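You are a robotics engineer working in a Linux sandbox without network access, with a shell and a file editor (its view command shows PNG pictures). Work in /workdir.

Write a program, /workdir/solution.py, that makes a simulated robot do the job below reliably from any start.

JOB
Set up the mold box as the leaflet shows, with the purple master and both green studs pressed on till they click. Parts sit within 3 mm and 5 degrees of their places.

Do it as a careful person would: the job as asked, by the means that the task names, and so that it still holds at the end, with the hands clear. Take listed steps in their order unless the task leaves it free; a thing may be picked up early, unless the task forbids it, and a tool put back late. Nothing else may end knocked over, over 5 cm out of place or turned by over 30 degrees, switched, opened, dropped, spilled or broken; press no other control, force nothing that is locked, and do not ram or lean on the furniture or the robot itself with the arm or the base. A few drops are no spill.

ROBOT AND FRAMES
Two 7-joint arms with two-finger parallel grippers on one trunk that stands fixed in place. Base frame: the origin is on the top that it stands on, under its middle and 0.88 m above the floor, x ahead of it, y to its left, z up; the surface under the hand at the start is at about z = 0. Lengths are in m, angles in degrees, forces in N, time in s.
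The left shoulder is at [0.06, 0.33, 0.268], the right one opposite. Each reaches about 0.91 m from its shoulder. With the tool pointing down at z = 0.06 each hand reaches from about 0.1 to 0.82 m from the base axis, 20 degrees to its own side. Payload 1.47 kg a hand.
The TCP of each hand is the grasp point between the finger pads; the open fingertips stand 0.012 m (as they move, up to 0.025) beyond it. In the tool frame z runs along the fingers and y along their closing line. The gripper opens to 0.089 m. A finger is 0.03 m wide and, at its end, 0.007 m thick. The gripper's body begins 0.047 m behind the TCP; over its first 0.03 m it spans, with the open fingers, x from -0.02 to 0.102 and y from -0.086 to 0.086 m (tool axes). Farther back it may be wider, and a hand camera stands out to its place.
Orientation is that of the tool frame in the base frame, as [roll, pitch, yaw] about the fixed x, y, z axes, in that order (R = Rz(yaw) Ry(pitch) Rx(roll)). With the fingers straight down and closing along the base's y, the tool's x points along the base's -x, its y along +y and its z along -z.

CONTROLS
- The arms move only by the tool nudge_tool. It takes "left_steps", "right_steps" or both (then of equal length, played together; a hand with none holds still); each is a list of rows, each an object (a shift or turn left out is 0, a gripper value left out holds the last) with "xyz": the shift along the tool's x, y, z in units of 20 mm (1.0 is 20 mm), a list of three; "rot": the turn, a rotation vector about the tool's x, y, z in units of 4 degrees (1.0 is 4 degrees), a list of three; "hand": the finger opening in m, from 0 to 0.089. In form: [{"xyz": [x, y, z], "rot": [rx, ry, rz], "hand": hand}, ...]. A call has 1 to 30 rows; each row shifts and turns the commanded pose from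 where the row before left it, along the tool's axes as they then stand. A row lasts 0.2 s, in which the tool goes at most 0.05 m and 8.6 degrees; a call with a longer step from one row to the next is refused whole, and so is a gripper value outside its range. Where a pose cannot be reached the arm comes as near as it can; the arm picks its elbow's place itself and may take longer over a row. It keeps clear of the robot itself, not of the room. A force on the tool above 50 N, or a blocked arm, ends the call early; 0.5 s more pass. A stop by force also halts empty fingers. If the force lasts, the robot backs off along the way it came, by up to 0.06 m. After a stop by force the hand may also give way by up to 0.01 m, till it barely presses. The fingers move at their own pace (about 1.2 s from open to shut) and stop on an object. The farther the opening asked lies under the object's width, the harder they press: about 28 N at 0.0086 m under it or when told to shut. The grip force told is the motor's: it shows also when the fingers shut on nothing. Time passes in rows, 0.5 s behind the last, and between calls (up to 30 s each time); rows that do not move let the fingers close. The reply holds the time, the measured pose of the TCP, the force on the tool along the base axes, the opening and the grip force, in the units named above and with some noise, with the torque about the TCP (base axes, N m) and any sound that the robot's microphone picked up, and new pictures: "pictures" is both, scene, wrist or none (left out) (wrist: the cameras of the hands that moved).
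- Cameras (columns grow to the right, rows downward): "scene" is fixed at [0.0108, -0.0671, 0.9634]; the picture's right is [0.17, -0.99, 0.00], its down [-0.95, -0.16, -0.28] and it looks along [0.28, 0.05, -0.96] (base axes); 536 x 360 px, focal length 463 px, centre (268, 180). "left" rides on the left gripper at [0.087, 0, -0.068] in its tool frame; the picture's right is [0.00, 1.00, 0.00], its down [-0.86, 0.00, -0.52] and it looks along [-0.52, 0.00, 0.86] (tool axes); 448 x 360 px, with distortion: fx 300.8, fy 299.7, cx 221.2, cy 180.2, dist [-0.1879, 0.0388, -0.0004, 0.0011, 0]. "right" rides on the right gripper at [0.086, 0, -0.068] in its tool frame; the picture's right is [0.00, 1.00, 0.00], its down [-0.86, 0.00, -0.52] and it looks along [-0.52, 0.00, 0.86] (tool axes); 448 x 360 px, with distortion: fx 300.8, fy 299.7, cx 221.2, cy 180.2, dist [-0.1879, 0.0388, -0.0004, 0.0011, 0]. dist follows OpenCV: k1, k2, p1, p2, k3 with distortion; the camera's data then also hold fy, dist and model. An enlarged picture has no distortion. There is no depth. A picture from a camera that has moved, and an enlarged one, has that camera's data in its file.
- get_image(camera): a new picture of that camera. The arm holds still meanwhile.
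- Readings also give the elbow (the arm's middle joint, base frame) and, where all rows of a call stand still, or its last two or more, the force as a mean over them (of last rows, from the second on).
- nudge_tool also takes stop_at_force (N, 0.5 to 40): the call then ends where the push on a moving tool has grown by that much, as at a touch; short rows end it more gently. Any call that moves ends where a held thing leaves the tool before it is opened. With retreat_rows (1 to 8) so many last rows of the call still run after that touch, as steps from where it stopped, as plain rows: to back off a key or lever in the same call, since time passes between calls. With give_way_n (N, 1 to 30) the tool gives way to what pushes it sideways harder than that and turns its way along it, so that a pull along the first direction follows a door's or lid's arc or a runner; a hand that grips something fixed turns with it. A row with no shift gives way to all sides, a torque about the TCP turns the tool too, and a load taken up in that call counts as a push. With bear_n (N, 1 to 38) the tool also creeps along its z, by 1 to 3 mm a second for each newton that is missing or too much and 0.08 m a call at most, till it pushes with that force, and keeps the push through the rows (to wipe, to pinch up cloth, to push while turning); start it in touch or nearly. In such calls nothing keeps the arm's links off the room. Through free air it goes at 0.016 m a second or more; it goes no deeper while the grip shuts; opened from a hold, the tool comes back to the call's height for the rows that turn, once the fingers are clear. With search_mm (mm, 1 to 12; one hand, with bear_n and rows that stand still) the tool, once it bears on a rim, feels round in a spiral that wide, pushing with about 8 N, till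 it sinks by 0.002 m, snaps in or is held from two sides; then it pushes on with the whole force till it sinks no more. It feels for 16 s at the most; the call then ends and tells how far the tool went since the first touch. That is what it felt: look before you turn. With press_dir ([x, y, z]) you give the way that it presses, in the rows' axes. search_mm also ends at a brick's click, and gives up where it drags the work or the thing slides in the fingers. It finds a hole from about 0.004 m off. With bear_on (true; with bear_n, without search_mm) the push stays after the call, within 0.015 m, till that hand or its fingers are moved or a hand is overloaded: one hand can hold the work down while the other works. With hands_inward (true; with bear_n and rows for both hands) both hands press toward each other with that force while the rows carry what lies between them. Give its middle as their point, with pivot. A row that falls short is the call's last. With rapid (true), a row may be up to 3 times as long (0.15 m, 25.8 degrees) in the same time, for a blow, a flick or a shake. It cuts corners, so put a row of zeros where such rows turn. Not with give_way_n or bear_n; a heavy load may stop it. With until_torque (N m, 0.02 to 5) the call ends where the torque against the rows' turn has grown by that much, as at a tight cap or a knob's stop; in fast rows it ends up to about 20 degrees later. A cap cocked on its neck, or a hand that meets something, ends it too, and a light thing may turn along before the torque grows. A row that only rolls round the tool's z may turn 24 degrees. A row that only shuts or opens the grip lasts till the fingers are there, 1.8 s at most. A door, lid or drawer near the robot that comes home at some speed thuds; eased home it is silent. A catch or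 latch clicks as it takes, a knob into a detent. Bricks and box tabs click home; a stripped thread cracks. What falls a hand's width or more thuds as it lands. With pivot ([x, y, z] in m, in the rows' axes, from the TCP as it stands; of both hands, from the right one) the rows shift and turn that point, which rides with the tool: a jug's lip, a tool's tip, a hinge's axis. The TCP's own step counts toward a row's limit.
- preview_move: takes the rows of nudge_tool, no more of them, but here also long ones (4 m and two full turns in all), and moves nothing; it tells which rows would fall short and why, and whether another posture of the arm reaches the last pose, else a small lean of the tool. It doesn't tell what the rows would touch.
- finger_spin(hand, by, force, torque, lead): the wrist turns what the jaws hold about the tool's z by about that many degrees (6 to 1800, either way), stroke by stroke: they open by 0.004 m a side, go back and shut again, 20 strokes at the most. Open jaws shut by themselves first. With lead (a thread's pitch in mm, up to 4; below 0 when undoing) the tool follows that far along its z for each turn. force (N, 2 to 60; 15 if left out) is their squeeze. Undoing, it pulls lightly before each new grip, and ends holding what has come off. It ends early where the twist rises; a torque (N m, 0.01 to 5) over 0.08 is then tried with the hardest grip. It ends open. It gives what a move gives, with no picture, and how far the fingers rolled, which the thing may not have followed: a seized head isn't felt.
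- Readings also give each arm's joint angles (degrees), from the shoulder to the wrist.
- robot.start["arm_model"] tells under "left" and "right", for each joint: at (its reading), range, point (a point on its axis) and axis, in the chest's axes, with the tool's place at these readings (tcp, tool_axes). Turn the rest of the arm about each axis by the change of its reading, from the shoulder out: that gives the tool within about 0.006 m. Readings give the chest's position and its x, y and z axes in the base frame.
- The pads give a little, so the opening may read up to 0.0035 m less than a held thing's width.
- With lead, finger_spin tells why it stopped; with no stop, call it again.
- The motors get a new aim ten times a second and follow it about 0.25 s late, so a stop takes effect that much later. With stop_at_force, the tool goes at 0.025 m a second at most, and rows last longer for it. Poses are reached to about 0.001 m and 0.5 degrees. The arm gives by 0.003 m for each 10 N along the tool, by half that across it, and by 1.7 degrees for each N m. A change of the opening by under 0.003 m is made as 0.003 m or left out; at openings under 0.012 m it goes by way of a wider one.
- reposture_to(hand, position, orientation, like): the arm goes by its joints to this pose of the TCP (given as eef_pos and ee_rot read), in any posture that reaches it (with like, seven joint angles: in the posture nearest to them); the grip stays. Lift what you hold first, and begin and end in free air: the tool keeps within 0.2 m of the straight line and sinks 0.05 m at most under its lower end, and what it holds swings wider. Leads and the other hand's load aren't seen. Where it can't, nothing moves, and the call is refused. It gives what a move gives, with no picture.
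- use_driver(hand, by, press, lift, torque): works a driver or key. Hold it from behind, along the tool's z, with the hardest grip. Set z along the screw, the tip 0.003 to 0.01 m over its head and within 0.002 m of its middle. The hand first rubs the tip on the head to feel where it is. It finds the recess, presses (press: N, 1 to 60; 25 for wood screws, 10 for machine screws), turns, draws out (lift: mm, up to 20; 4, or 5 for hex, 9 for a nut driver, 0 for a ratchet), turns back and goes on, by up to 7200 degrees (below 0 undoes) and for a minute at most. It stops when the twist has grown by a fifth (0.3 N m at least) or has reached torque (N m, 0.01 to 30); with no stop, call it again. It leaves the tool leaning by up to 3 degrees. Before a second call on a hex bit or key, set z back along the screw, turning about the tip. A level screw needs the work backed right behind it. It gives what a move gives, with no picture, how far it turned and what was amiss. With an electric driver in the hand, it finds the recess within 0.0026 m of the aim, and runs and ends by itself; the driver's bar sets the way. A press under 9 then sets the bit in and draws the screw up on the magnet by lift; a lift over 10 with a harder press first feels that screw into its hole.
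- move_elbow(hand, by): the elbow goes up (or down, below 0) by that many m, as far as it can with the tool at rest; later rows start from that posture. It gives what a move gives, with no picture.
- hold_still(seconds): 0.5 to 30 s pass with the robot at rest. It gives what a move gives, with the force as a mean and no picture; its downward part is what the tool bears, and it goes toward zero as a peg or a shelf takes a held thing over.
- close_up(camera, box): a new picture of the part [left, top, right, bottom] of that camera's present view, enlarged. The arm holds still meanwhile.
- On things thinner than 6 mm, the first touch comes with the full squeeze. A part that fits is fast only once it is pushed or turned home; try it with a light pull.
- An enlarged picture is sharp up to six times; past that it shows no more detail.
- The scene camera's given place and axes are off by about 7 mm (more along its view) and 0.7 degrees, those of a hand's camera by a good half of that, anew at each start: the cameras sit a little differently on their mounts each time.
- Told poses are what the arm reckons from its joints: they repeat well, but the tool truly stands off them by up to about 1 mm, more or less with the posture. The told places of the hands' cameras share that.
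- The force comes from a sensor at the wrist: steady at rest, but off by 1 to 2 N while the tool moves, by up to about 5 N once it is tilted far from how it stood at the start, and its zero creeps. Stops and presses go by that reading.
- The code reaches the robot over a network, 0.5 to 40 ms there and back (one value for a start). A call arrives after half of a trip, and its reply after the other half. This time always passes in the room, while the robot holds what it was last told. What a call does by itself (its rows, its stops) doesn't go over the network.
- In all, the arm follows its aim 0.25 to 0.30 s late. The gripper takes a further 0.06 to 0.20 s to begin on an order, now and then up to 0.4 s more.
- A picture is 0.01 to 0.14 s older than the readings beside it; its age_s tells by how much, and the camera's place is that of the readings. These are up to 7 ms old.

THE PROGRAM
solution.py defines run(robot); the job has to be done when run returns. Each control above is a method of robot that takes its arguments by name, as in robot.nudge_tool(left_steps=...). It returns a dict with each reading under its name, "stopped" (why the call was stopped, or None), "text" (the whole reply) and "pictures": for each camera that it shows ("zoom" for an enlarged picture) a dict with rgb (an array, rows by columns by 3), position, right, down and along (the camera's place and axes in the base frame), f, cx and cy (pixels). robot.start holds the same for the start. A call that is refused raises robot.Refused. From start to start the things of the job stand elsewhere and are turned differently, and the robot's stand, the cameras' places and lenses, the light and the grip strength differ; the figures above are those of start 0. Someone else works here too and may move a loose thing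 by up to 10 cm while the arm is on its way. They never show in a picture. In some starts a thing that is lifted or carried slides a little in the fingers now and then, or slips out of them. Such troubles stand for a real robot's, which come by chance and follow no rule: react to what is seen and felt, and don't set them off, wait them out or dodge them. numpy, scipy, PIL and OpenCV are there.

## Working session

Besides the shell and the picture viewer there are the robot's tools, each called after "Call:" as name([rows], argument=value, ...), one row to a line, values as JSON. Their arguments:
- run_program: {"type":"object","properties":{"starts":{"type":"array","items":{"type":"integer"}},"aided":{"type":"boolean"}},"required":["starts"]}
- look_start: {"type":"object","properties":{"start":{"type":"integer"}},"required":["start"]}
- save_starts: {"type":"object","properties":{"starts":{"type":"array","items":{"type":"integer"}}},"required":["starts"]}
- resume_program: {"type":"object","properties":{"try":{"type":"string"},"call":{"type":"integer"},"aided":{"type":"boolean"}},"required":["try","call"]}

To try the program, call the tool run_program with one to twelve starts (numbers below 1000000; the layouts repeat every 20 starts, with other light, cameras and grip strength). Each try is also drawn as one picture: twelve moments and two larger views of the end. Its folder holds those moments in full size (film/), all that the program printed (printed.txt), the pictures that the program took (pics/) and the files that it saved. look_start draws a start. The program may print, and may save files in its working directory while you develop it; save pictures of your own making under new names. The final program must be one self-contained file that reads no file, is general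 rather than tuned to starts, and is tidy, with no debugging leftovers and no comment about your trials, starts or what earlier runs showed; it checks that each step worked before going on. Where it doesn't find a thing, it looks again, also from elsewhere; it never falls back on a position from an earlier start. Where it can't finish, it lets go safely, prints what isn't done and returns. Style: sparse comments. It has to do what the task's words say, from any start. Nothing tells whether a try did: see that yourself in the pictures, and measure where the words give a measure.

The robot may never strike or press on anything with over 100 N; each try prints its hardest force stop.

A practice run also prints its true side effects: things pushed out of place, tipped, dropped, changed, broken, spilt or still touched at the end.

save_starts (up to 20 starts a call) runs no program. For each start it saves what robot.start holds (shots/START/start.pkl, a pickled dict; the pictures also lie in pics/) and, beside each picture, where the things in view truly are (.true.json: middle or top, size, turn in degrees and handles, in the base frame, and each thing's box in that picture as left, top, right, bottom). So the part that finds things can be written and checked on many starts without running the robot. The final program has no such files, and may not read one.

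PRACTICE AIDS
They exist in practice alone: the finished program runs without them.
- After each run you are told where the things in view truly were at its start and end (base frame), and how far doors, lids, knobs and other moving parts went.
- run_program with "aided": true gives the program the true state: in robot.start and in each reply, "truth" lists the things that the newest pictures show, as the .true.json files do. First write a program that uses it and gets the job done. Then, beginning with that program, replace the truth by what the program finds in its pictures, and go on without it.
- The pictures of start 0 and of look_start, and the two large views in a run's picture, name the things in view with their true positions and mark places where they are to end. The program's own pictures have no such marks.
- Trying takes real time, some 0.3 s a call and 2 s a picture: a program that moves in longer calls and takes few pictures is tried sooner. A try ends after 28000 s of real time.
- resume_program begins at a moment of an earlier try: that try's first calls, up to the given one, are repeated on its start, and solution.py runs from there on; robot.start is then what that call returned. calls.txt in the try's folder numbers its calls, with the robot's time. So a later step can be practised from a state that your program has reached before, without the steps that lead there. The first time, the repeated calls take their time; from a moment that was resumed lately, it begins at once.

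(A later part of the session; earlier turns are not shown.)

```bash
cd /workdir/dev; ls; wc -l src/*; cat build.sh; cat src/1_geometry.py src/2_arm.py
```

```text
brief.sh
build.sh
cal1.pkl
cal1.py
carve.py
carve2.py
carve3.py
collect.py
data.py
e.py
e1.py
e2.py
ed.py
endcheck.py
exp_common.py
fake.py
fk.py
kin0.py
lib0.py
main.py
mont.py
off.py
probe.py
rect.py
sim.py
src
src_019
src_020
src_023
t1.py
t10.py
t11.py
t12.py
t2.py
t3.py
t4.py
t5.py
t6.py
t7.py
t8.py
t9.py
tail.py
truth.py
x_drop.py
x_wrist.py
  257 src/1_geometry.py
  279 src/2_arm.py
  306 src/3_vision.py
  326 src/4_bench.py
  451 src/5_job.py
 1619 total
#!/bin/bash
cd /workdir/dev
cat src/*.py > main.py
if [ "$1" = final ]; then cp main.py ../solution.py; else cat main.py tail.py $1 > ../solution.py; fi
python3 -m pyflakes main.py 2>/dev/null; python3 -c "import ast;ast.parse(open('/workdir/solution.py').read())"; wc -l main.py
"""Sets up the mold box: master, both studs, blue walls, orange walls, in the leaflet's order."""
import contextlib
import itertools
import math

import cv2
import numpy as np
from scipy.optimize import least_squares
from scipy.sparse.csgraph import dijkstra
from scipy.spatial.transform import Rotation

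BOARD_HALF = np.array([0.1, 0.29])
BOARD_TOP = 0.009
BASE_HALF = 0.066
BASE_HEIGHT = 0.018
GROOVE_DEPTH = 0.006
PIN_HEIGHT = 0.008
CLUTTER_TOP = 0.078
HALF = {'master': (0.019, 0.019, 0.014), 'stud': (0.007, 0.007, 0.009),
        'blue': (0.06, 0.003, 0.027), 'orange': (0.06, 0.003, 0.027)}
COUNT = {'master': 1, 'stud': 2, 'blue': 2, 'orange': 2}
WALLS = ('blue', 'orange')
NAMES = {'master': 'master', 'stud': 'stud', 'blue': 'blue wall', 'orange': 'orange wall'}
TIP_HEIGHT = {'master': 0.012, 'stud': 0.0025, 'blue': 0.03, 'orange': 0.03}
# Along and across a wall.
FEELING = 0.001 * np.array([(0, 0), (0, 2), (0, -2), (0, 0), (2.5, 0), (-2.5, 0), (0, 3.5), (0, -3.5), (0, 0), (5, 0), (-5, 0), (0, 0)])
# In the base's frame: origin in the middle of its top, x toward a blue dot.
DOTS = np.array([[0.055, 0, 0], [0, 0.055, 0], [-0.055, 0, 0], [0, -0.055, 0]])
STUD_PINS = ((0.025, -0.025), (-0.025, 0.025))
CAMERA = np.array([0.087, 0, -0.068])
SIGHT_ANGLE = 24


class Setback(Exception):
    """A step went wrong and may be tried again."""


class Unreachable(Setback):
    """No safe posture or way was found; nothing has moved."""


class Slipped(Setback):
    def __init__(self, arm, part):
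        super().__init__(f'the {NAMES[part.kind]} slipped out of the fingers')
        self.arm, self.part = arm, part


class GiveUp(Exception):
    """The job cannot be finished."""


def turn(axis, degrees):
    return Rotation.from_euler(axis, degrees, degrees=True).as_matrix()


def pose(p=(0, 0, 0), R=np.eye(3)):
    T = np.eye(4)
    T[:3, :3], T[:3, 3] = R, p
    return T


def level(x, y, z, yaw=0.0):
    return pose((x, y, z), turn('z', yaw))


PLAN = ([('master', level(0, 0, HALF['master'][2]))] + [('stud', level(x, y, HALF['stud'][2])) for x, y in STUD_PINS]
        + [('blue', level(x, 0, HALF['blue'][2] - GROOVE_DEPTH, 90)) for x in (0.04, -0.04)]
        + [('orange', level(0, y, HALF['orange'][2] - GROOVE_DEPTH)) for y in (0.04, -0.04)])


def nudged(values):
    return pose(values[:3], Rotation.from_rotvec(values[3:]).as_matrix())


def moved(T, shift):
    return pose(T[:3, 3] + shift, T[:3, :3])


def at_height(T, z):
    return pose((T[0, 3], T[1, 3], z), T[:3, :3])


def carry(T, points):
    return np.asarray(points) @ T[:3, :3].T + T[:3, 3]


def azimuth(v):
    return math.degrees(math.atan2(v[1], v[0]))


def angle_between(a, b):
    return math.degrees(math.atan2(np.linalg.norm(np.cross(a, b)), np.dot(a, b)))


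def tilt_of(T):
    return angle_between(T[:3, 2], (0, 0, 1))


def wrap(degrees, period=360):
    return (degrees + period / 2) % period - period / 2


def tool_at(point, heading, tilt=0.0, offset=(0, 0, 0)):
    """Tool pose that has `offset` at `point`; the camera faces `heading` and rises with `tilt`."""
    R = turn('z', heading + 180) @ turn('y', tilt) @ np.diag([-1.0, 1.0, -1.0])
    return pose(np.asarray(point) - R @ offset, R)


def tip_reach(opening):
    return -0.0299 + math.sqrt(0.055 ** 2 - (opening / 2 - 0.009) ** 2)


def finger_spheres(opening):
    tip, side, rows = tip_reach(opening), opening / 2, []
    for back, r, n in ((0.0035, 0.0035, 5), (0.011, 0.005, 4), (0.02, 0.006, 3), (0.03, 0.007, 3), (0.04, 0.009, 2)):
        rows += [(x, side + r, tip - back, r) for x in np.linspace(r - 0.015, 0.015 - r, n)]
    rows += [(x, side + y, tip - 0.001, 0.001) for x in (-0.014, 0.014) for y in (0.001, 0.006)]
    for x in (-0.007, 0.007):
        rows += [(x, side + 0.013, tip - 0.048, 0.012), (x, side + 0.024, tip - 0.061, 0.013),
                 (x, 0.6 * side + 0.035, -0.065, 0.016)]
    return np.vstack([rows, np.multiply(rows, [1, -1, 1, 1])])


BODY_SPHERES = np.array([[0, 0.022, -0.077, 0.031], [0, -0.022, -0.077, 0.031], [0, 0, -0.115, 0.048],
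                         [-0.035, 0, -0.1, 0.028], [0.088, 0, -0.075, 0.028], [0.055, 0, -0.1, 0.025]])


def solid(T, half, rounding=0.0):
    return T, np.array(half, float), rounding


def block(frame, x, y, z):
    low, high = np.transpose([x, y, z])
    return solid(frame @ pose((low + high) / 2), (high - low) / 2)


def post(x, y, top, radius):
    return solid(pose((x, y, top / 2)), (radius, radius, top / 2), radius)


def distance(solids, points):
    """Signed distance from each point to the nearest of some boxes with rounded upright edges."""
    if not solids:
        return np.ones(points.shape[:-1])
    frames, half, rounding = (np.array(column) for column in zip(*solids))
    axes = frames[:, :3, :3]
    local = (points.reshape(-1, 3) @ np.hstack(axes)).reshape(-1, len(solids), 3)
    q = np.abs(local - np.einsum('sj,sjk->sk', frames[:, :3, 3], axes)) - half
    x, y, z = q[..., 0] + rounding, q[..., 1] + rounding, q[..., 2]
    side = np.hypot(np.maximum(x, 0), np.maximum(y, 0)) + np.minimum(np.maximum(x, y), 0) - rounding
    d = np.hypot(np.maximum(side, 0), np.maximum(z, 0)) + np.minimum(np.maximum(side, z), 0)
    return d.min(1).reshape(points.shape[:-1])


def sphere_gap(solids, spheres, T=np.eye(4)):
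    return np.min(distance(solids, carry(T, spheres[:, :3])) - spheres[:, 3])


STAND = [post(0, 0, 1.2, 0.03), post(0, 0, 0.07, 0.057), block(pose(), (0, 0.062), (-0.022, 0.022), (0, 0.125)),
         block(pose(), (-0.1, 0.1), (-0.13, 0.13), (0.78, 1.2)), post(0.06, 0.33, 0.25, 0.066), post(0.06, -0.33, 0.25, 0.066)]


def room_solids(board):
    """Keep-out zones for the leaflet, the machines and the walls round the board."""
    here = pose((board[0, 3], board[1, 3], 0))
    leaflet = here @ pose((0.121, -0.07, 0), turn('y', 29))
    return [block(leaflet, (0, 0.2), (-0.235, 0.235), (0, 0.32)),
            solid(here @ pose((0.183, 0.22, 0)), (0.073, 0.077, 0.072), 0.045),
            solid(here @ pose((0.183, 0.22, 0)), (0.046, 0.05, 0.096), 0.035),
            block(here, (0.04, 0.27), (-0.58, -0.297), (0, 0.103)),
            block(here, (0.005, 0.1), (-0.5, -0.36), (0, 0.04)),
            block(here, (0.0, 0.3), (0.35, 0.6), (0, 0.05)),
            block(here, (0.03, 0.3), (0.38, 0.6), (0, 0.395)),
            block(here, (0.225, 1), (-2, 2), (0.42, 2)),
            block(here, (-1, 1), (0.522, 1), (-1, 2)), block(here, (0.385, 1), (-2, 2), (-1, 2))]


def outline_points(kind):
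    """Points whose convex hull is the part, about its middle, with z toward its top."""
    x, y, z = HALF[kind]
    if kind in WALLS:
        bevel = 0.002
        return np.array([(i * a, j * y, h) for i in (-1, 1) for j in (-1, 1) for a, h in ((x, -z), (x, z - bevel), (x - bevel, z))])
    edge = 0.005
    arc = np.linspace(0, np.pi / 2, 7)
    rings = [(x, -z)] + list(zip(x - edge + edge * np.cos(arc), z - edge + edge * np.sin(arc)))
    around = np.linspace(0, 2 * np.pi, 40, endpoint=False)
    return np.array([(r * math.cos(a), r * math.sin(a), h) for r, h in rings for a in around])


OUTLINES = {kind: outline_points(kind) for kind in HALF}


class Part:
    def __init__(self, kind, T):
        self.kind, self.T, self.seat, self.drift = kind, T, None, 0.0
        self.failed_grasps = []

    @property
    def p(self):
        return self.T[:3, 3]

    @property
    def bottom(self):
        return carry(self.T, OUTLINES[self.kind])[:, 2].min()

    @property
    def upright(self):
        return tilt_of(self.T) < (15 if self.kind in WALLS else 8)

    def sit(self, base, seat, drift=0.0):
        """Counts the part as in its seat, off by `drift` along its groove."""
        self.T, self.seat, self.drift = base @ seat @ pose((drift, 0, 0)), seat, drift

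    def solid(self):
        return solid(self.T, HALF[self.kind], 0 if self.kind in WALLS else HALF[self.kind][0])

    def spheres(self, T):
        if self.kind in WALLS:
            return np.array([(*carry(T, (x, 0, z)), 0.009) for x in np.linspace(-0.053, 0.053, 6) for z in (-0.02, 0.02)])
        return np.array([(*T[:3, 3], 1.15 * max(HALF[self.kind]))])


def footing(part):
    """How far the part is from resting on the table, the board, the base or the seated master."""
    top = BOARD_TOP + BASE_HEIGHT
    return min((z - part.bottom for z in (0, BOARD_TOP, top, top + 2 * HALF['master'][2])), key=abs)


def squared(R, axis, wanted):
    """R after the least turn that brings `axis` onto `wanted`."""
    return Rotation.align_vectors([wanted], [axis])[0].as_matrix() @ R


def settled(part):
    """A measured pose, with the tilt and height that the part's support leaves it."""
    R = part.T[:3, :3]
    for axis in R.T[1:] if part.kind in WALLS else R.T[2:]:
        if abs(axis[2]) > 0.988:
            R = squared(R, axis, (0, 0, axis[2]))
        elif abs(axis[2]) < 0.15 and part.kind not in WALLS:
            R = squared(R, axis, axis * (1, 1, 0))
    miss = footing(Part(part.kind, pose(part.p, R)))
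    return pose(part.p + (0, 0, miss if abs(miss) < 0.003 else 0), R)


def between_pads(kind, T, opening):
    """A part's pose in the tool's frame once the pads have centred and squared it."""
    R = T[:3, :3]
    axis = R[:, 1] if kind in WALLS and opening < 0.012 else R[:, 2]
    if kind not in WALLS:
        R = squared(R, axis, axis * ((0, 1, 0) if abs(axis[1]) > 0.7 else (1, 0, 1)))
    elif opening < 0.012 or abs(axis[1]) > 0.99:
        R = squared(R, axis, axis * (0, 1, 0))
    return pose(T[:3, 3] * (1, 0, 1), R)


def spin(axis, angles):
    K = np.cross(np.eye(3), axis)
    return np.eye(3) + np.sin(angles)[:, None, None] * K + (1 - np.cos(angles))[:, None, None] * (K @ K)


class Chain:
    """Kinematics of one arm, for many postures at once."""
    PLAIN = np.radians([[-110, -96, -120, 20, -136, -2, -180], [150, 90, 120, 182, 136, 165, 180]])

    def __init__(self, model, chest):
        self.at = np.radians(model['at'])
        low, high = np.radians(model['range']).T
        self.low, self.high = np.maximum(low, self.PLAIN[0]), np.minimum(high, self.PLAIN[1])
        self.points = carry(chest, model['point'])
        self.axes = np.array(model['axis']) @ chest[:3, :3].T
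        self.axes /= np.linalg.norm(self.axes, axis=1, keepdims=True)
        self.tool = chest @ pose(model['tcp'], Rotation.from_matrix(np.transpose(model['tool_axes'])).as_matrix())

    def forward(self, q):
        R, t = np.eye(3)[None], np.zeros((len(q), 3))
        points, axes = np.empty((2, len(q), 7, 3))
        for i in range(7):
            points[:, i], axes[:, i] = R @ self.points[i] + t, R @ self.axes[i]
            R = R @ spin(self.axes[i], q[:, i] - self.at[i])
            t = points[:, i] - R @ self.points[i]
        T = np.tile(np.eye(4), (len(q), 1, 1))
        T[:, :3, :3], T[:, :3, 3] = R, t
        return points, axes, T @ self.tool

    def solve(self, q, goal, rounds):
        """Postures near q that reach the goals, and how freely the tool can move there (below 0: not reached)."""
        for _ in range(rounds):
            points, axes, T = self.forward(q)
            twist = Rotation.from_matrix(goal[:, :3, :3] @ T[:, :3, :3].transpose(0, 2, 1)).as_rotvec()
            error = np.hstack([goal[:, :3, 3] - T[:, :3, 3], 0.2 * twist])
            J = np.concatenate([np.cross(axes, T[:, None, :3, 3] - points), 0.2 * axes], 2)
            gram = J.transpose(0, 2, 1) @ J
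            step = (J @ np.linalg.solve(gram + 1e-4 * np.eye(6), error[..., None]))[..., 0]
            q = q + step / np.maximum(1, np.abs(step).max(1, keepdims=True) / 0.5)
        ease = np.sqrt(np.abs(np.linalg.eigvalsh(gram)[:, 0]))
        return q, np.where(np.linalg.norm(error, axis=1) < 5e-4, ease, -1)

    def margin(self, q):
        return np.degrees(np.minimum(q - self.low, self.high - q).min(1))

    def spheres(self, q, tool_spheres):
        """Centres and radii of spheres that cover the arm: five at the shoulder, thirteen to the wrist, then the hand's."""
        P, A, T = self.forward(q)
        shoulder, elbow, wrist = P[:, 1], P[:, 3], P[:, 4]
        along = A[:, 4] * np.sign(np.sum(A[:, 4] * (wrist - elbow), 1, keepdims=True))
        links = [(shoulder + d * A[:, 1], 0.062) for d in (-0.04, 0.04)]
        links += [(shoulder + t * (P[:, 2] - shoulder), 0.062) for t in (0, 0.33, 0.66, 1)]
        for side in (-1, 1):
            links += [(elbow + side * 0.05 * A[:, 3], 0.068), (wrist - 0.27 * along + side * 0.05 * A[:, 3], 0.062)]
            links += [(wrist - 0.08 * along + side * 0.045 * A[:, 5], 0.044), (wrist + side * 0.04 * A[:, 5], 0.052)]
        links += [(wrist - d * along, 0.052) for d in (0.25, 0.2, 0.15, 0)]
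        links += [(T[:, :3, 3] - d * T[:, :3, 2], 0.05) for d in (0.16, 0.2, 0.245)]
        tool = tool_spheres[:, :3] @ T[:, :3, :3].transpose(0, 2, 1) + T[:, None, :3, 3]
        centres = np.concatenate([np.stack([c for c, _ in links], 1), tool], 1)
        return centres, np.r_[[r for _, r in links], tool_spheres[:, 3]]


class Link:
    """The line to the robot; keeps the newest readings and counts the parts heard to click home."""

    def __init__(self, robot):
        self.robot, self.readings, self.clicks = robot, robot.start, 0

    def call(self, name, **arguments):
        try:
            reply = getattr(self.robot, name)(**arguments)
        except self.robot.Refused as refusal:
            raise Unreachable(f'{name} was refused: {refusal}') from None
        if 'left_eef_pos' in reply:
            self.readings = reply
        heard = str(reply.get('heard'))
        self.clicks += heard.count('snap') - heard.count('pop')
        return reply


class Arm:
    SEEDS = np.radians([[-30, -50, -60, 70, -120, 10, -170], [110, 50, 60, 165, 120, 110, 170]])
    EFFORT = np.array([1.1, 1.4, 1.1, 1.1, 0.8, 0.8, 0.25])
    REST = np.radians([0, -40, 0, 80, 0, 100, -150])

    def __init__(self, link, side):
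        start = link.readings
        chest = pose(start['chest position'], Rotation.from_matrix(np.transpose(start['chest axes'])).as_matrix())
        self.link, self.side, self.chain = link, side, Chain(start['arm_model'][side], chest)
        self.aim = self.pose
        self.mount, self.gains, self.calibrated = pose(), None, False
        self.held, self.in_hand = None, None
        self.other = None
        self.random = np.random.default_rng(1)

    def reading(self, name):
        return self.link.readings[f'{self.side}_{name}']

    @property
    def pose(self):
        return pose(self.reading('eef_pos'), turn('xyz', self.reading('ee_rot')))

    @property
    def joints(self):
        return np.radians(self.reading('joint angles'))

    @property
    def opening(self):
        return self.reading('grip_width')

    def command(self, name, **arguments):
        reply = self.link.call(name, **arguments)
        if self.held and ('left the tool' in (reply['stopped'] or '') or self.opening < 0.002):
            part, self.held, self.aim = self.held, None, self.pose
            raise Slipped(self, part)
        return reply

    def nudge(self, rows, **options):
        return self.command('nudge_tool', **{f'{self.side}_steps': rows}, **options)

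    def tool_spheres(self, opening=None):
        rows = [BODY_SPHERES, finger_spheres(self.opening if opening is None else opening)]
        if self.held:
            sag = 0.012 if self.held.kind in WALLS else 0
            rows.append(self.held.spheres(moved(self.in_hand, (0, 0, sag))))
        return np.vstack(rows)

    def clearance(self, q, solids, tool_spheres, other_q):
        centres, radii = self.chain.spheres(q, tool_spheres)
        others, other_radii = self.other.chain.spheres(other_q[None], self.other.tool_spheres()[::3])
        room = distance(solids, centres[:, 4:]) - radii[4:]
        across = np.linalg.norm(centres[:, :, None] - others[0], axis=-1) - radii[:, None] - other_radii - 0.01
        own = np.linalg.norm(centres[:, 18:, None] - centres[:, None, :5], axis=-1) - radii[18:, None] - radii[:5]
        return np.minimum.reduce([room.min(1), across.min((1, 2)), own.min((1, 2))])

    def postures(self, paths, solids, other_q, tries=14):
        """For each path of tool poses, the best posture to begin it in and that posture's merit."""
        goals = np.repeat(np.array(paths), tries, 0)
        seeds = self.random.uniform(*self.SEEDS, (len(goals), 7))
        seeds[::tries] = self.joints
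        first, _ = self.chain.solve(seeds, goals[:, 0], 25)
        middle = (self.chain.low + self.chain.high) / 2
        q = first = (first - middle + np.pi) % (2 * np.pi) - np.pi + middle
        gap, margin, ease = np.full((3, len(q)), [[0.035], [25.0], [0.06]])
        for i in range(goals.shape[1]):
            q, freedom = self.chain.solve(q, goals[:, i], 6)
            gap = np.minimum(gap, self.clearance(q, solids, BODY_SPHERES, other_q))
            margin, ease = np.minimum(margin, self.chain.margin(q)), np.minimum(ease, freedom)
        merit = gap / 0.035 + margin / 50 + ease / 0.12 - 0.15 * np.linalg.norm((first - self.joints) * self.EFFORT, axis=1)
        merit -= 0.5 * np.maximum(0, np.abs(first[:, 2]) - 1.2) + 0.5 * np.maximum(0, np.abs(first[:, 0] - 0.7) - 1.3)
        merit = np.where((gap > 0.003) & (margin > 4) & (ease > 0.015), merit, -np.inf).reshape(len(paths), tries)
        best = merit.argmax(1) + tries * np.arange(len(paths))
        return first[best], merit.max(1)

    def route(self, goal, solids):
        """Postures to pass through, from a lazily checked random road map."""
        start, tool_spheres = self.joints, self.tool_spheres()

        def gap(q):
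            return self.clearance(q, solids, tool_spheres, self.other.joints)

        need = min(0.015, gap(np.array([start, goal])).min() - 0.003)
        between = np.linspace(start, goal, 5).repeat(4, 0)
        higher = self.chain.forward(between)[2]
        higher[:, 2, 3] = np.maximum(higher[:, 2, 3], higher[[0, -1], 2, 3].min()) + np.tile([0.012, 0.03, 0.07, 0.14], 5)
        raised = self.chain.solve(between, higher, 8)[0]
        for count, spread in ((0, 0), (60, 0.25), (120, 0.5), (200, 0.9)):
            nodes = start + self.random.random((count, 1)) * (goal - start) + self.random.normal(0, spread, (count, 7))
            nodes = np.vstack([raised, nodes])
            nodes = np.vstack([start, goal, nodes[(self.chain.margin(nodes) > 6) & (gap(nodes) > need + 0.004)]])
            cost = np.linalg.norm((nodes[:, None] - nodes) * self.EFFORT, axis=-1) + 0.15
            checked = set()
            for _ in range(150):
                before = dijkstra(cost, indices=1, return_predecessors=True)[1]
                if before[0] < 0:
                    break
                way = [0]
                while way[-1] != 1:
                    way.append(before[way[-1]])
                for a, b in zip(way, way[1:]):
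                    steps = 3 + int(np.abs(nodes[a] - nodes[b]).max() / 0.06)
                    if (a, b) not in checked and gap(np.linspace(nodes[a], nodes[b], steps)).min() < need:
                        cost[a, b] = cost[b, a] = np.inf
                        break
                    checked.add((a, b))
                else:
                    return nodes[way]
        raise Unreachable(f'no free way for the {self.side} arm')

    def travel(self, goal, solids, T=None):
        way = self.route(goal, solids)
        stops = []
        for a, b in zip(way, way[1:]):
            legs = 1 + int(np.max(np.abs(b - a) / np.radians([45, 35, 45, 45, 70, 60, 130])))
            stops += list(np.linspace(a, b, legs + 1)[1:])
        poses = self.chain.forward(np.array(stops))[2]
        if T is not None:
            poses[-1] = T
        for q, target in zip(stops, poses):
            angles = Rotation.from_matrix(target[:3, :3]).as_euler('xyz', degrees=True)
            reply = self.command('reposture_to', hand=self.side, position=target[:3, 3].tolist(),
                                 orientation=angles.tolist(), like=np.degrees(q).tolist())
            self.aim = self.pose if reply['stopped'] else target
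            if reply['stopped'] or np.abs(self.joints - q).max() > 0.6:
                raise Setback(f"the {self.side} arm did not get there: {reply['stopped']}")

    def preview(self, path):
        """Asks the robot whether it could follow some straight moves from here."""
        shifts = np.diff([T[:3, 3] for T in (self.aim, *path)], axis=0) @ self.aim[:3, :3]
        rows = [{'xyz': (shift / 0.04).tolist()} for shift in shifts.repeat(2, 0)]
        if rows and 'fall short' in self.link.call('preview_move', **{f'{self.side}_steps': rows})['text']:
            raise Unreachable(f'the {self.side} hand would fall short')

    def slide(self, T, step=0.03, stop=None):
        """Straight move. With `stop` it ends at a touch of that force, and tells whether it did."""
        while True:
            start = self.aim
            shift = T[:3, 3] - start[:3, 3]
            twist = Rotation.from_matrix(start[:3, :3].T @ T[:3, :3]).as_rotvec()
            count = max(1, math.ceil(np.linalg.norm(shift) / step), math.ceil(np.linalg.norm(twist) / 0.12))
            rows, aim = [], start
            for _ in range(min(count, 30)):
                local = aim[:3, :3].T @ shift / count
                rows.append({'xyz': (local / 0.02).tolist(), 'rot': (np.degrees(twist) / count / 4).tolist()})
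                aim = aim @ nudged(np.r_[local, twist / count])
            reply = self.nudge(rows, stop_at_force=stop) if stop else self.nudge(rows)
            self.aim = aim
            if reply['stopped']:
                if not stop or 'force' not in reply['stopped']:
                    self.aim = self.pose
                    raise Setback(f"the {self.side} hand was stopped: {reply['stopped']}")
                done = (self.pose[:3, 3] - start[:3, 3]) @ shift / max(shift @ shift, 1e-9)
                self.aim = moved(aim, start[:3, 3] + done * shift - aim[:3, 3])
                return True
            if count <= 30:
                return False

    def go(self, T, step=0.03, stop=None):
        """Straight move that has to arrive."""
        touched = self.slide(T, step, stop)
        miss = T[:3, 3] - self.pose[:3, 3]
        if not touched and 0.0015 < np.linalg.norm(miss) < 0.015:
            self.aim = moved(self.aim, -miss)
            touched = self.slide(T, step, stop)
        if touched or np.linalg.norm(T[:3, 3] - self.pose[:3, 3]) > 0.004:
            raise Setback(f'the {self.side} hand ' + ('met something on its way' if touched else 'fell short'))

    def rise(self, z, step=0.03):
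        if self.aim[2, 3] < z:
            self.slide(at_height(self.aim, z), step)

    def grip(self, opening):
        self.nudge([{'hand': opening}])

    def feel_for_hole(self):
        down = -self.aim[2, :3]
        self.nudge([{'xyz': [0, 0, 0]}] * 3, bear_n=8, search_mm=5, press_dir=down.tolist())
        self.aim = pose(self.pose[:3, 3], self.aim[:3, :3])

    def look(self, point=None, radius=None):
        """A picture of the hand's camera; with a point, enlarged round it."""
        if point is None:
            picture = self.link.call('get_image', camera=self.side)['pictures'][self.side]
        else:
            lens = self.link.robot.start['pictures'][self.side]
            height, width = lens['rgb'].shape[:2]
            eye = self.pose @ pose(CAMERA, turn('y', -31.2) @ turn('z', 90)) @ self.mount
            local = carry(np.linalg.inv(eye), point)
            u, v = Lens(lens).pixels(local[None])[0]
            half_v = np.clip(lens['f'] * radius / local[2], height / 12, height / 2)
            half_u = half_v * width / height
            u, v = np.clip(u, half_u, width - half_u), np.clip(v, half_v, height - half_v)
            box = [int(round(x)) for x in (u - half_u, v - half_v, u + half_u, v + half_v)]
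            picture = self.link.call('close_up', camera=self.side, box=box)['pictures']['zoom']
        if self.gains is None:
            self.gains = white_balance(picture['rgb'])
        return View(picture, self)
```

```bash
cd /workdir/dev; cat src/3_vision.py
```

```text
def white_balance(rgb):
    """Channel gains that make the table cloth grey."""
    pixels = cv2.blur(rgb, (3, 3)).reshape(-1, 3) + 1.0
    gains = np.ones(3)
    for limit in (0.3, 0.15, 0.1):
        shown = pixels * gains
        top = shown.max(1)
        pale = (1 - shown.min(1) / top < limit) & (top > np.median(top)) & (pixels.max(1) < 250)
        if pale.sum() > 500:
            white = np.median(pixels[pale] / pixels[pale].mean(1, keepdims=True), 0)
            gains = 1 / white
    return gains


def colour_mask(rgb, kind):
    r, g, b = np.moveaxis(np.log(rgb + 4), -1, 0)
    red, blue = r - g, b - g
    if kind == 'master':
        return (red + 0.55 * blue > 0.22) & (blue > 0.25 * red - 0.14) & (red > 0.12)
    if kind == 'stud':
        return (red + 0.5 * blue < -0.27) & (blue < 0.25 * red)
    if kind == 'blue':
        return (blue - 0.2 * red > 0.28) & (red < 0.02)
    if kind == 'orange':
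        sheen = (rgb[..., 0] > 180) & (rgb[..., 0] - rgb[..., 1] > 46) & (blue < 0)
        return sheen | (blue + 0.7 * np.maximum(red - 0.5, 0) < -0.64) & (red > 0.33)
    return (red > 0.1) & (red < 0.5) & (blue < -0.15) & (blue > -0.7)


class Lens:
    def __init__(self, picture):
        f = picture['f']
        self.K = np.array([[f, 0, picture['cx'] - 0.5], [0, picture.get('fy', f), picture['cy'] - 0.5], [0, 0, 1]])
        self.dist = np.array(picture.get('dist', np.zeros(5)), float)

    def pixels(self, local):
        k1, k2, p1, p2, k3 = self.dist
        x, y = np.moveaxis(local[..., :2] / np.maximum(local[..., 2:], 1e-3), -1, 0)
        rr = x * x + y * y
        radial = 1 + rr * (k1 + rr * (k2 + rr * k3))
        bent = np.stack([x * radial + 2 * p1 * x * y + p2 * (rr + 2 * x * x),
                         y * radial + 2 * p2 * x * y + p1 * (rr + 2 * y * y)], -1)
        return bent * self.K[[0, 1], [0, 1]] + self.K[:2, 2]

    def rays(self, pixels):
        enough = (cv2.TERM_CRITERIA_COUNT, 20, 0)
        flat = cv2.undistortPointsIter(np.reshape(pixels, (-1, 1, 2)).astype(float), self.K, self.dist, None, None, enough)
        return np.c_[flat[:, 0], np.ones(len(flat))]


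class View:
    """A hand camera's picture with its place in the room."""

    def __init__(self, picture, arm):
        self.arm, self.lens, self.tool = arm, Lens(picture), arm.pose
        self.rgb = cv2.GaussianBlur((picture['rgb'] * arm.gains).astype(np.float32), (0, 0), 0.7)
        self.rgb *= 200 / np.percentile(self.rgb.max(-1), 90)
        axes = np.transpose([picture['right'], picture['down'], picture['along']])
        self.told = pose(picture['position'], Rotation.from_matrix(axes).as_matrix())
        free = np.zeros(self.rgb.shape[:2], np.uint8)
        free[3:-3, 3:-3] = 1
        spheres = finger_spheres(arm.opening)
        local = carry(np.linalg.inv(self.T) @ self.tool, spheres[:, :3])
        for (u, v), size in zip(self.lens.pixels(local), self.lens.K[0, 0] * (spheres[:, 3] + 0.002) / local[:, 2]):
            cv2.circle(free, (int(np.clip(u, -9e3, 9e3)), int(np.clip(v, -9e3, 9e3))), int(size), 0, -1)
        self.free = free > 0

    @property
    def T(self):
        return self.told @ self.arm.mount

    @property
    def eye(self):
        return self.T[:3, 3]

    def pixels(self, points):
        return self.lens.pixels(carry(np.linalg.inv(self.T), points))

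    def on_plane(self, pixels, z):
        rays = self.lens.rays(pixels) @ self.T[:3, :3].T
        return self.eye + rays * ((z - self.eye[2]) / np.minimum(rays[:, 2], -1e-3))[:, None]

    def lacks(self, part, others):
        """Whether the part's place is in plain sight and shows nothing of its colour."""
        corners = self.pixels(carry(part.T, OUTLINES[part.kind]))
        left, top = np.maximum(corners.min(0) - 4, 0).astype(int)
        right, bottom = np.maximum(corners.max(0) + 5, 0).astype(int)
        window = np.s_[top:bottom, left:right]
        free = self.free[window]
        if not free.size or free.mean() < 0.97 or sight_gap(self.eye, part.p[None], others)[0] < 0.003:
            return False
        return colour_mask(self.rgb[window], part.kind).mean() < 0.03

    def cover(self, part, scale):
        """The pixels that a part, enlarged about its middle, takes up."""
        corners, blank = self.pixels(carry(part.T, scale * OUTLINES[part.kind])), np.zeros(self.free.shape, np.uint8)
        return cv2.fillConvexPoly(blank, cv2.convexHull(corners.astype(np.int32)), 1) if np.abs(corners).max() < 3000 else blank

    def share_on(self, outline, parts, scale):
        """The share of an outline that lies on some parts."""
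        cover = sum((self.cover(part, scale) for part in parts), np.zeros(self.free.shape, np.uint8))
        u, v = outline.astype(int).T
        return np.mean(cv2.dilate(cover, np.ones((11, 11)))[v, u] > 0)

    def blank_out(self, part):
        """Greys a part out, so that it cannot merge with another of its colour."""
        cover = self.cover(part, 1.12)
        self.rgb[cover > 0] = 128
        self.free &= cv2.dilate(cover, np.ones((7, 7))) == 0

    def hole_shade(self, part):
        """How bright the middle of a round part's upper end is, against the ring about it."""
        up = part.T[:3, 2] * np.sign(part.T[2, 2])
        circle = np.array([(math.cos(a), math.sin(a), 0) for a in np.arange(0, 6.2, 0.26)])
        middle, ring = (self.pixels(part.p + HALF[part.kind][2] * up + r * circle).astype(np.float32)[None]
                        for r in (0.0015, HALF[part.kind][0] * 0.3 + 0.0033))
        grey = self.rgb.max(-1)
        return np.median(cv2.remap(grey, middle, None, cv2.INTER_LINEAR)) / np.median(cv2.remap(grey, ring, None, cv2.INTER_LINEAR) + 1)

    def colour_share(self, kind, points):
        where = self.pixels(points).astype(np.float32)[None]
        return colour_mask(cv2.remap(self.rgb, where, None, cv2.INTER_LINEAR), kind).mean()

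    def shows_inverted(self, part):
        """Above 0 where the hole or the slots are seen at the other end than the part's pose has them."""
        if part.kind not in WALLS:
            return (0.72 - self.hole_shade(part)) * np.sign(part.T[2, 2])
        slots = np.array([(x, 0, z) for x in (-0.04, 0.04) for z in np.linspace(0.008, 0.022, 8)])
        upper, lower = (self.colour_share(part.kind, carry(part.T, slots * side)) for side in (1, -1))
        return upper - lower if part.kind == 'blue' else lower - upper

    def from_above(self, centre, half, cell):
        """The picture laid onto the level plane through `centre`; rows run along x."""
        x, y = (centre[i] + np.arange(-half[i], half[i], cell) for i in (0, 1))
        grid = np.stack(np.broadcast_arrays(x[:, None], y[None], centre[2]), -1)
        where = np.clip(self.pixels(grid), -10, 9e3).astype(np.float32)
        seen = cv2.remap(self.free.astype(np.uint8), where, None, cv2.INTER_NEAREST) > 0
        return cv2.remap(self.rgb, where, None, cv2.INTER_LINEAR), seen, grid

    def blobs(self, kind, z, grain=3):
        """Patches of a part's colour as (place at height z, area in square metres, outline in pixels)."""
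        speck = cv2.getStructuringElement(cv2.MORPH_ELLIPSE, (grain, grain))
        mask = cv2.morphologyEx(colour_mask(self.rgb, kind).astype(np.uint8), cv2.MORPH_OPEN, speck)
        found = []
        for contour in cv2.findContours(mask, cv2.RETR_EXTERNAL, cv2.CHAIN_APPROX_NONE)[0]:
            moments = cv2.moments(cv2.convexHull(contour))
            if moments['m00'] > 12:
                place = self.on_plane([moments['m10'] / moments['m00'], moments['m01'] / moments['m00']], z)[0]
                scale = carry(np.linalg.inv(self.T), place)[2] / self.lens.K[0, 0]
                found.append((place, moments['m00'] * scale ** 2, contour[:, 0]))
        return found

    def tangents(self, outline, place, others):
        """Planes (normal, offset, spread) through the camera that touch an outline where nothing hides it."""
        rays = self.lens.rays(outline)
        angles = np.radians(np.arange(3, 360, 7.5))
        ways = np.c_[np.cos(angles), np.sin(angles)]
        reach = ways @ rays[:, :2].T
        touch = reach.argmax(1)
        normals = np.c_[ways, -reach.max(1)] @ self.T[:3, :3].T
        normals /= np.linalg.norm(normals, axis=1, keepdims=True)
        u, v = np.round(outline[touch]).astype(int).T
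        sights = rays[touch] @ self.T[:3, :3].T
        ends = self.eye + sights * (sights @ (place - self.eye) / np.sum(sights ** 2, 1))[:, None]
        usable = self.free[v, u] & (sight_gap(self.eye, ends, others) > 0.0015)
        pixel = np.linalg.norm(ends - self.eye, axis=1) / self.lens.K[0, 0]
        return np.c_[normals, normals @ self.eye + 0.9 * pixel, np.maximum(0.0004, pixel)][usable]


def sight_gap(eye, points, solids):
    """How near the lines of sight to some points pass the solids."""
    back = eye - points
    back /= np.linalg.norm(back, axis=1, keepdims=True)
    samples = points[:, None] + np.arange(0.006, 0.11, 0.003)[:, None] * back[:, None]
    return distance(solids, samples).min(1)


def fit_outline(kind, planes, place, slack):
    """Fits a pose place(x) to tangent planes; `slack` is the spread allowed for each x. Gives the pose and its misfit."""
    slack = np.array(slack)
    start = place(0 * slack)
    if kind in WALLS and len(slack) == 3 and tilt_of(start) < 15:
        # A standing wall's foot is hidden or tinted by what it stands in.
        corners = carry(start, OUTLINES[kind])
        planes = planes[corners[(planes[:, :3] @ corners.T).argmax(1), 2] > start[2, 3]]
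        if len(planes) < 6:
            return start, np.inf

    def misses(x):
        T = place(x * slack)
        return ((planes[:, :3] @ carry(T, OUTLINES[kind]).T).max(1) - planes[:, 3]) / planes[:, 4]

    x = np.zeros(len(slack))
    for loss in ('soft_l1', 'cauchy'):
        x = least_squares(lambda x: np.r_[misses(x), x], x, loss=loss, max_nfev=40).x
    return place(x * slack), float(np.mean(np.log1p(misses(x) ** 2)))


def fit_free(kind, planes, centre, starts):
    """Best free pose of a part, from several starting orientations."""
    slack = (0.03, 0.03, 0.015, 60, 60, 30)[:6 if kind in WALLS else 5]
    fits = [fit_outline(kind, planes, lambda x, R=R: pose(centre + x[:3], R @ turn('xyz'[:len(x) - 3], x[3:])), slack)
            for R in starts]
    return min(fits, key=lambda fit: fit[1] + 80 * min(0.004, abs(footing(Part(kind, fit[0])))))


def fit_wall(kind, view, outline, place):
    """Pose of a wall that stands on the board, else a rough one of a wall that has fallen."""
    ground = view.on_plane(outline, place[2])[:, :2]
    _, spread, axes = np.linalg.svd(ground - ground.mean(0), full_matrices=False)
    along, planes = azimuth(axes[0]), view.tangents(outline, place, [])
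    if len(planes) < 40 or not 0.03 < spread[0] / math.sqrt(len(ground)) < 0.065:
        return None
    T, misfit = fit_outline(kind, planes, lambda x: level(place[0] + x[0], place[1] + x[1], place[2], along + x[2]), (0.02, 0.02, 20))
    return T if misfit < 1.0 else pose(place, turn('xz', (90, along)))


def fit_board(views, otherwise=None):
    """Pose of the rectangle that covers the most wood."""
    cell, centre, half = 0.003, (0.27, 0.03, BOARD_TOP), (0.3, 0.55)
    layers = [view.from_above(centre, half, cell) for view in views]
    wood = sum(np.where(colour_mask(rgb, 'wood'), 1.0, -0.3) * seen for rgb, seen, _ in layers).astype(np.float32)
    middle, best = (half[1] / cell, half[0] / cell), (0, None)
    for yaw in np.arange(-20, 20.1, 0.5):
        M = cv2.getRotationMatrix2D(middle, -yaw, 1)
        cover = cv2.blur(cv2.warpAffine(wood, M, wood.shape[::-1]), tuple(int(round(2 * h / cell)) for h in BOARD_HALF[::-1]))
        row, column = np.unravel_index(cover.argmax(), cover.shape)
        if cover[row, column] > best[0]:
            x, y = turn('z', yaw)[:2, :2] @ [row * cell - half[0], column * cell - half[1]] + centre[:2]
            best = cover[row, column], level(x, y, 0, yaw)
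    return best[1] if best[0] > 0.25 else otherwise


def find_dots(view, centre, half):
    """The base's coloured dots near a point, as (0 for blue or 1 for orange, place, pixel)."""
    cell = 0.0005
    rgb, seen, grid = view.from_above(centre, (half, half), cell)
    blueness = (rgb[..., 2] - rgb[..., 0]) / (rgb.max(-1) + 10)
    radius = np.hypot(*np.mgrid[-18:19, -18:19]) * cell
    disc, ring = radius < 0.0038, (radius > 0.0068) & (radius < 0.009)

    def mean(image, kernel):
        return cv2.filter2D(image, -1, (kernel / kernel.sum()).astype(np.float32))

    around = mean(blueness, ring)
    unrest = np.sqrt(np.maximum(mean(blueness ** 2, ring) - around ** 2, 0))
    plain = (np.abs(around) < 0.22) & (cv2.erode(seen.astype(np.uint8), (radius < 0.0065).astype(np.uint8)) > 0)
    dots = []
    for colour, sign in enumerate((1, -1)):
        contrast = sign * (mean(blueness, disc) - around)
        score = np.where(plain, contrast - 1.5 * unrest, 0)
        for row, column in np.argwhere((score > 0.08) & (score == cv2.dilate(score, np.ones((21, 21))))):
            if min(row, column, len(score) - 1 - row, len(score) - 1 - column) < 18:
                continue
            window = np.s_[row - 18:row + 19, column - 18:column + 19]
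            share = sign * (blueness[window] - around[row, column]) / contrast[row, column]
            weight = np.clip(2 * share - 0.5, 0, 1) * (radius < 0.0072)
            r, g, b = rgb[window][disc].mean(0)
            if 0.72 < weight.sum() * cell ** 2 / (np.pi * 0.005 ** 2) < 1.4 and min(r, b) * 0.95 < g < max(r, b):
                place = np.average(grid[window].reshape(-1, 3), 0, weight.ravel())
                dots.append((colour, place, view.pixels(place)))
    return dots


def match_dots(dots, prior):
    """The base pose that explains the most dots, and {dot index: pixel}. One or two only count near the prior."""
    def matches(T, within):
        return {k: pixel for k, spot in enumerate(carry(T, DOTS)) for colour, place, pixel in dots
                if colour == k % 2 and np.linalg.norm(place - spot) < within}

    best = (1.0, prior, None if prior is None else matches(prior, 0.005))
    for (i, a), (j, b) in itertools.permutations(itertools.product(range(4), dots), 2):
        seen, known = b[1] - a[1], DOTS[j] - DOTS[i]
        if i >= j or (i % 2, j % 2) != (a[0], b[0]) or abs(np.linalg.norm(seen) / np.linalg.norm(known) - 1) > 0.12:
            continue
        R = turn('z', azimuth(seen) - azimuth(known))
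        T = pose((a[1] + b[1] - R @ (DOTS[i] + DOTS[j])) / 2, R)
        matched = matches(T, 0.008)
        score = len(matched) - (1.5 if prior is None else min(1.5, np.linalg.norm(T[:2, 3] - prior[:2, 3]) / 0.012))
        if prior is not None and abs(wrap(azimuth(R[:, 0]) - azimuth(prior[:3, 0]))) > 90:
            continue
        if score > best[0]:
            best = score, T, matched
    return best[1:]


def fit_base(sightings, guess, mount=None):
    """Base pose from dots seen in some views; with a mount, the camera's true seat on the hand is fitted too."""
    slack = np.r_[0.05, 0.05, 0.002 if mount is None else 0.0003, 30, 0.003, 0.003, 0.007, [0.008] * 3]

    def unpack(x):
        x = x * slack[:len(x)]
        return guess @ level(*x[:4]), None if mount is None else nudged(x[4:])

    def misses(x):
        base, seat = unpack(x)
        errors = []
        for view, matched in sightings:
            eye = view.T if seat is None else view.told @ seat
            local = carry(np.linalg.inv(eye) @ base, DOTS[list(matched)])
            off = view.lens.pixels(local) - list(matched.values())
            errors.append((off * local[:, 2:] / view.lens.K[0, 0]).ravel())
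        return np.concatenate(errors)

    x = least_squares(lambda x: np.r_[np.arcsinh(misses(x) / 0.0003), x], np.zeros(4 if mount is None else 10)).x
    return *unpack(x), np.sqrt(np.mean(misses(x) ** 2))
```

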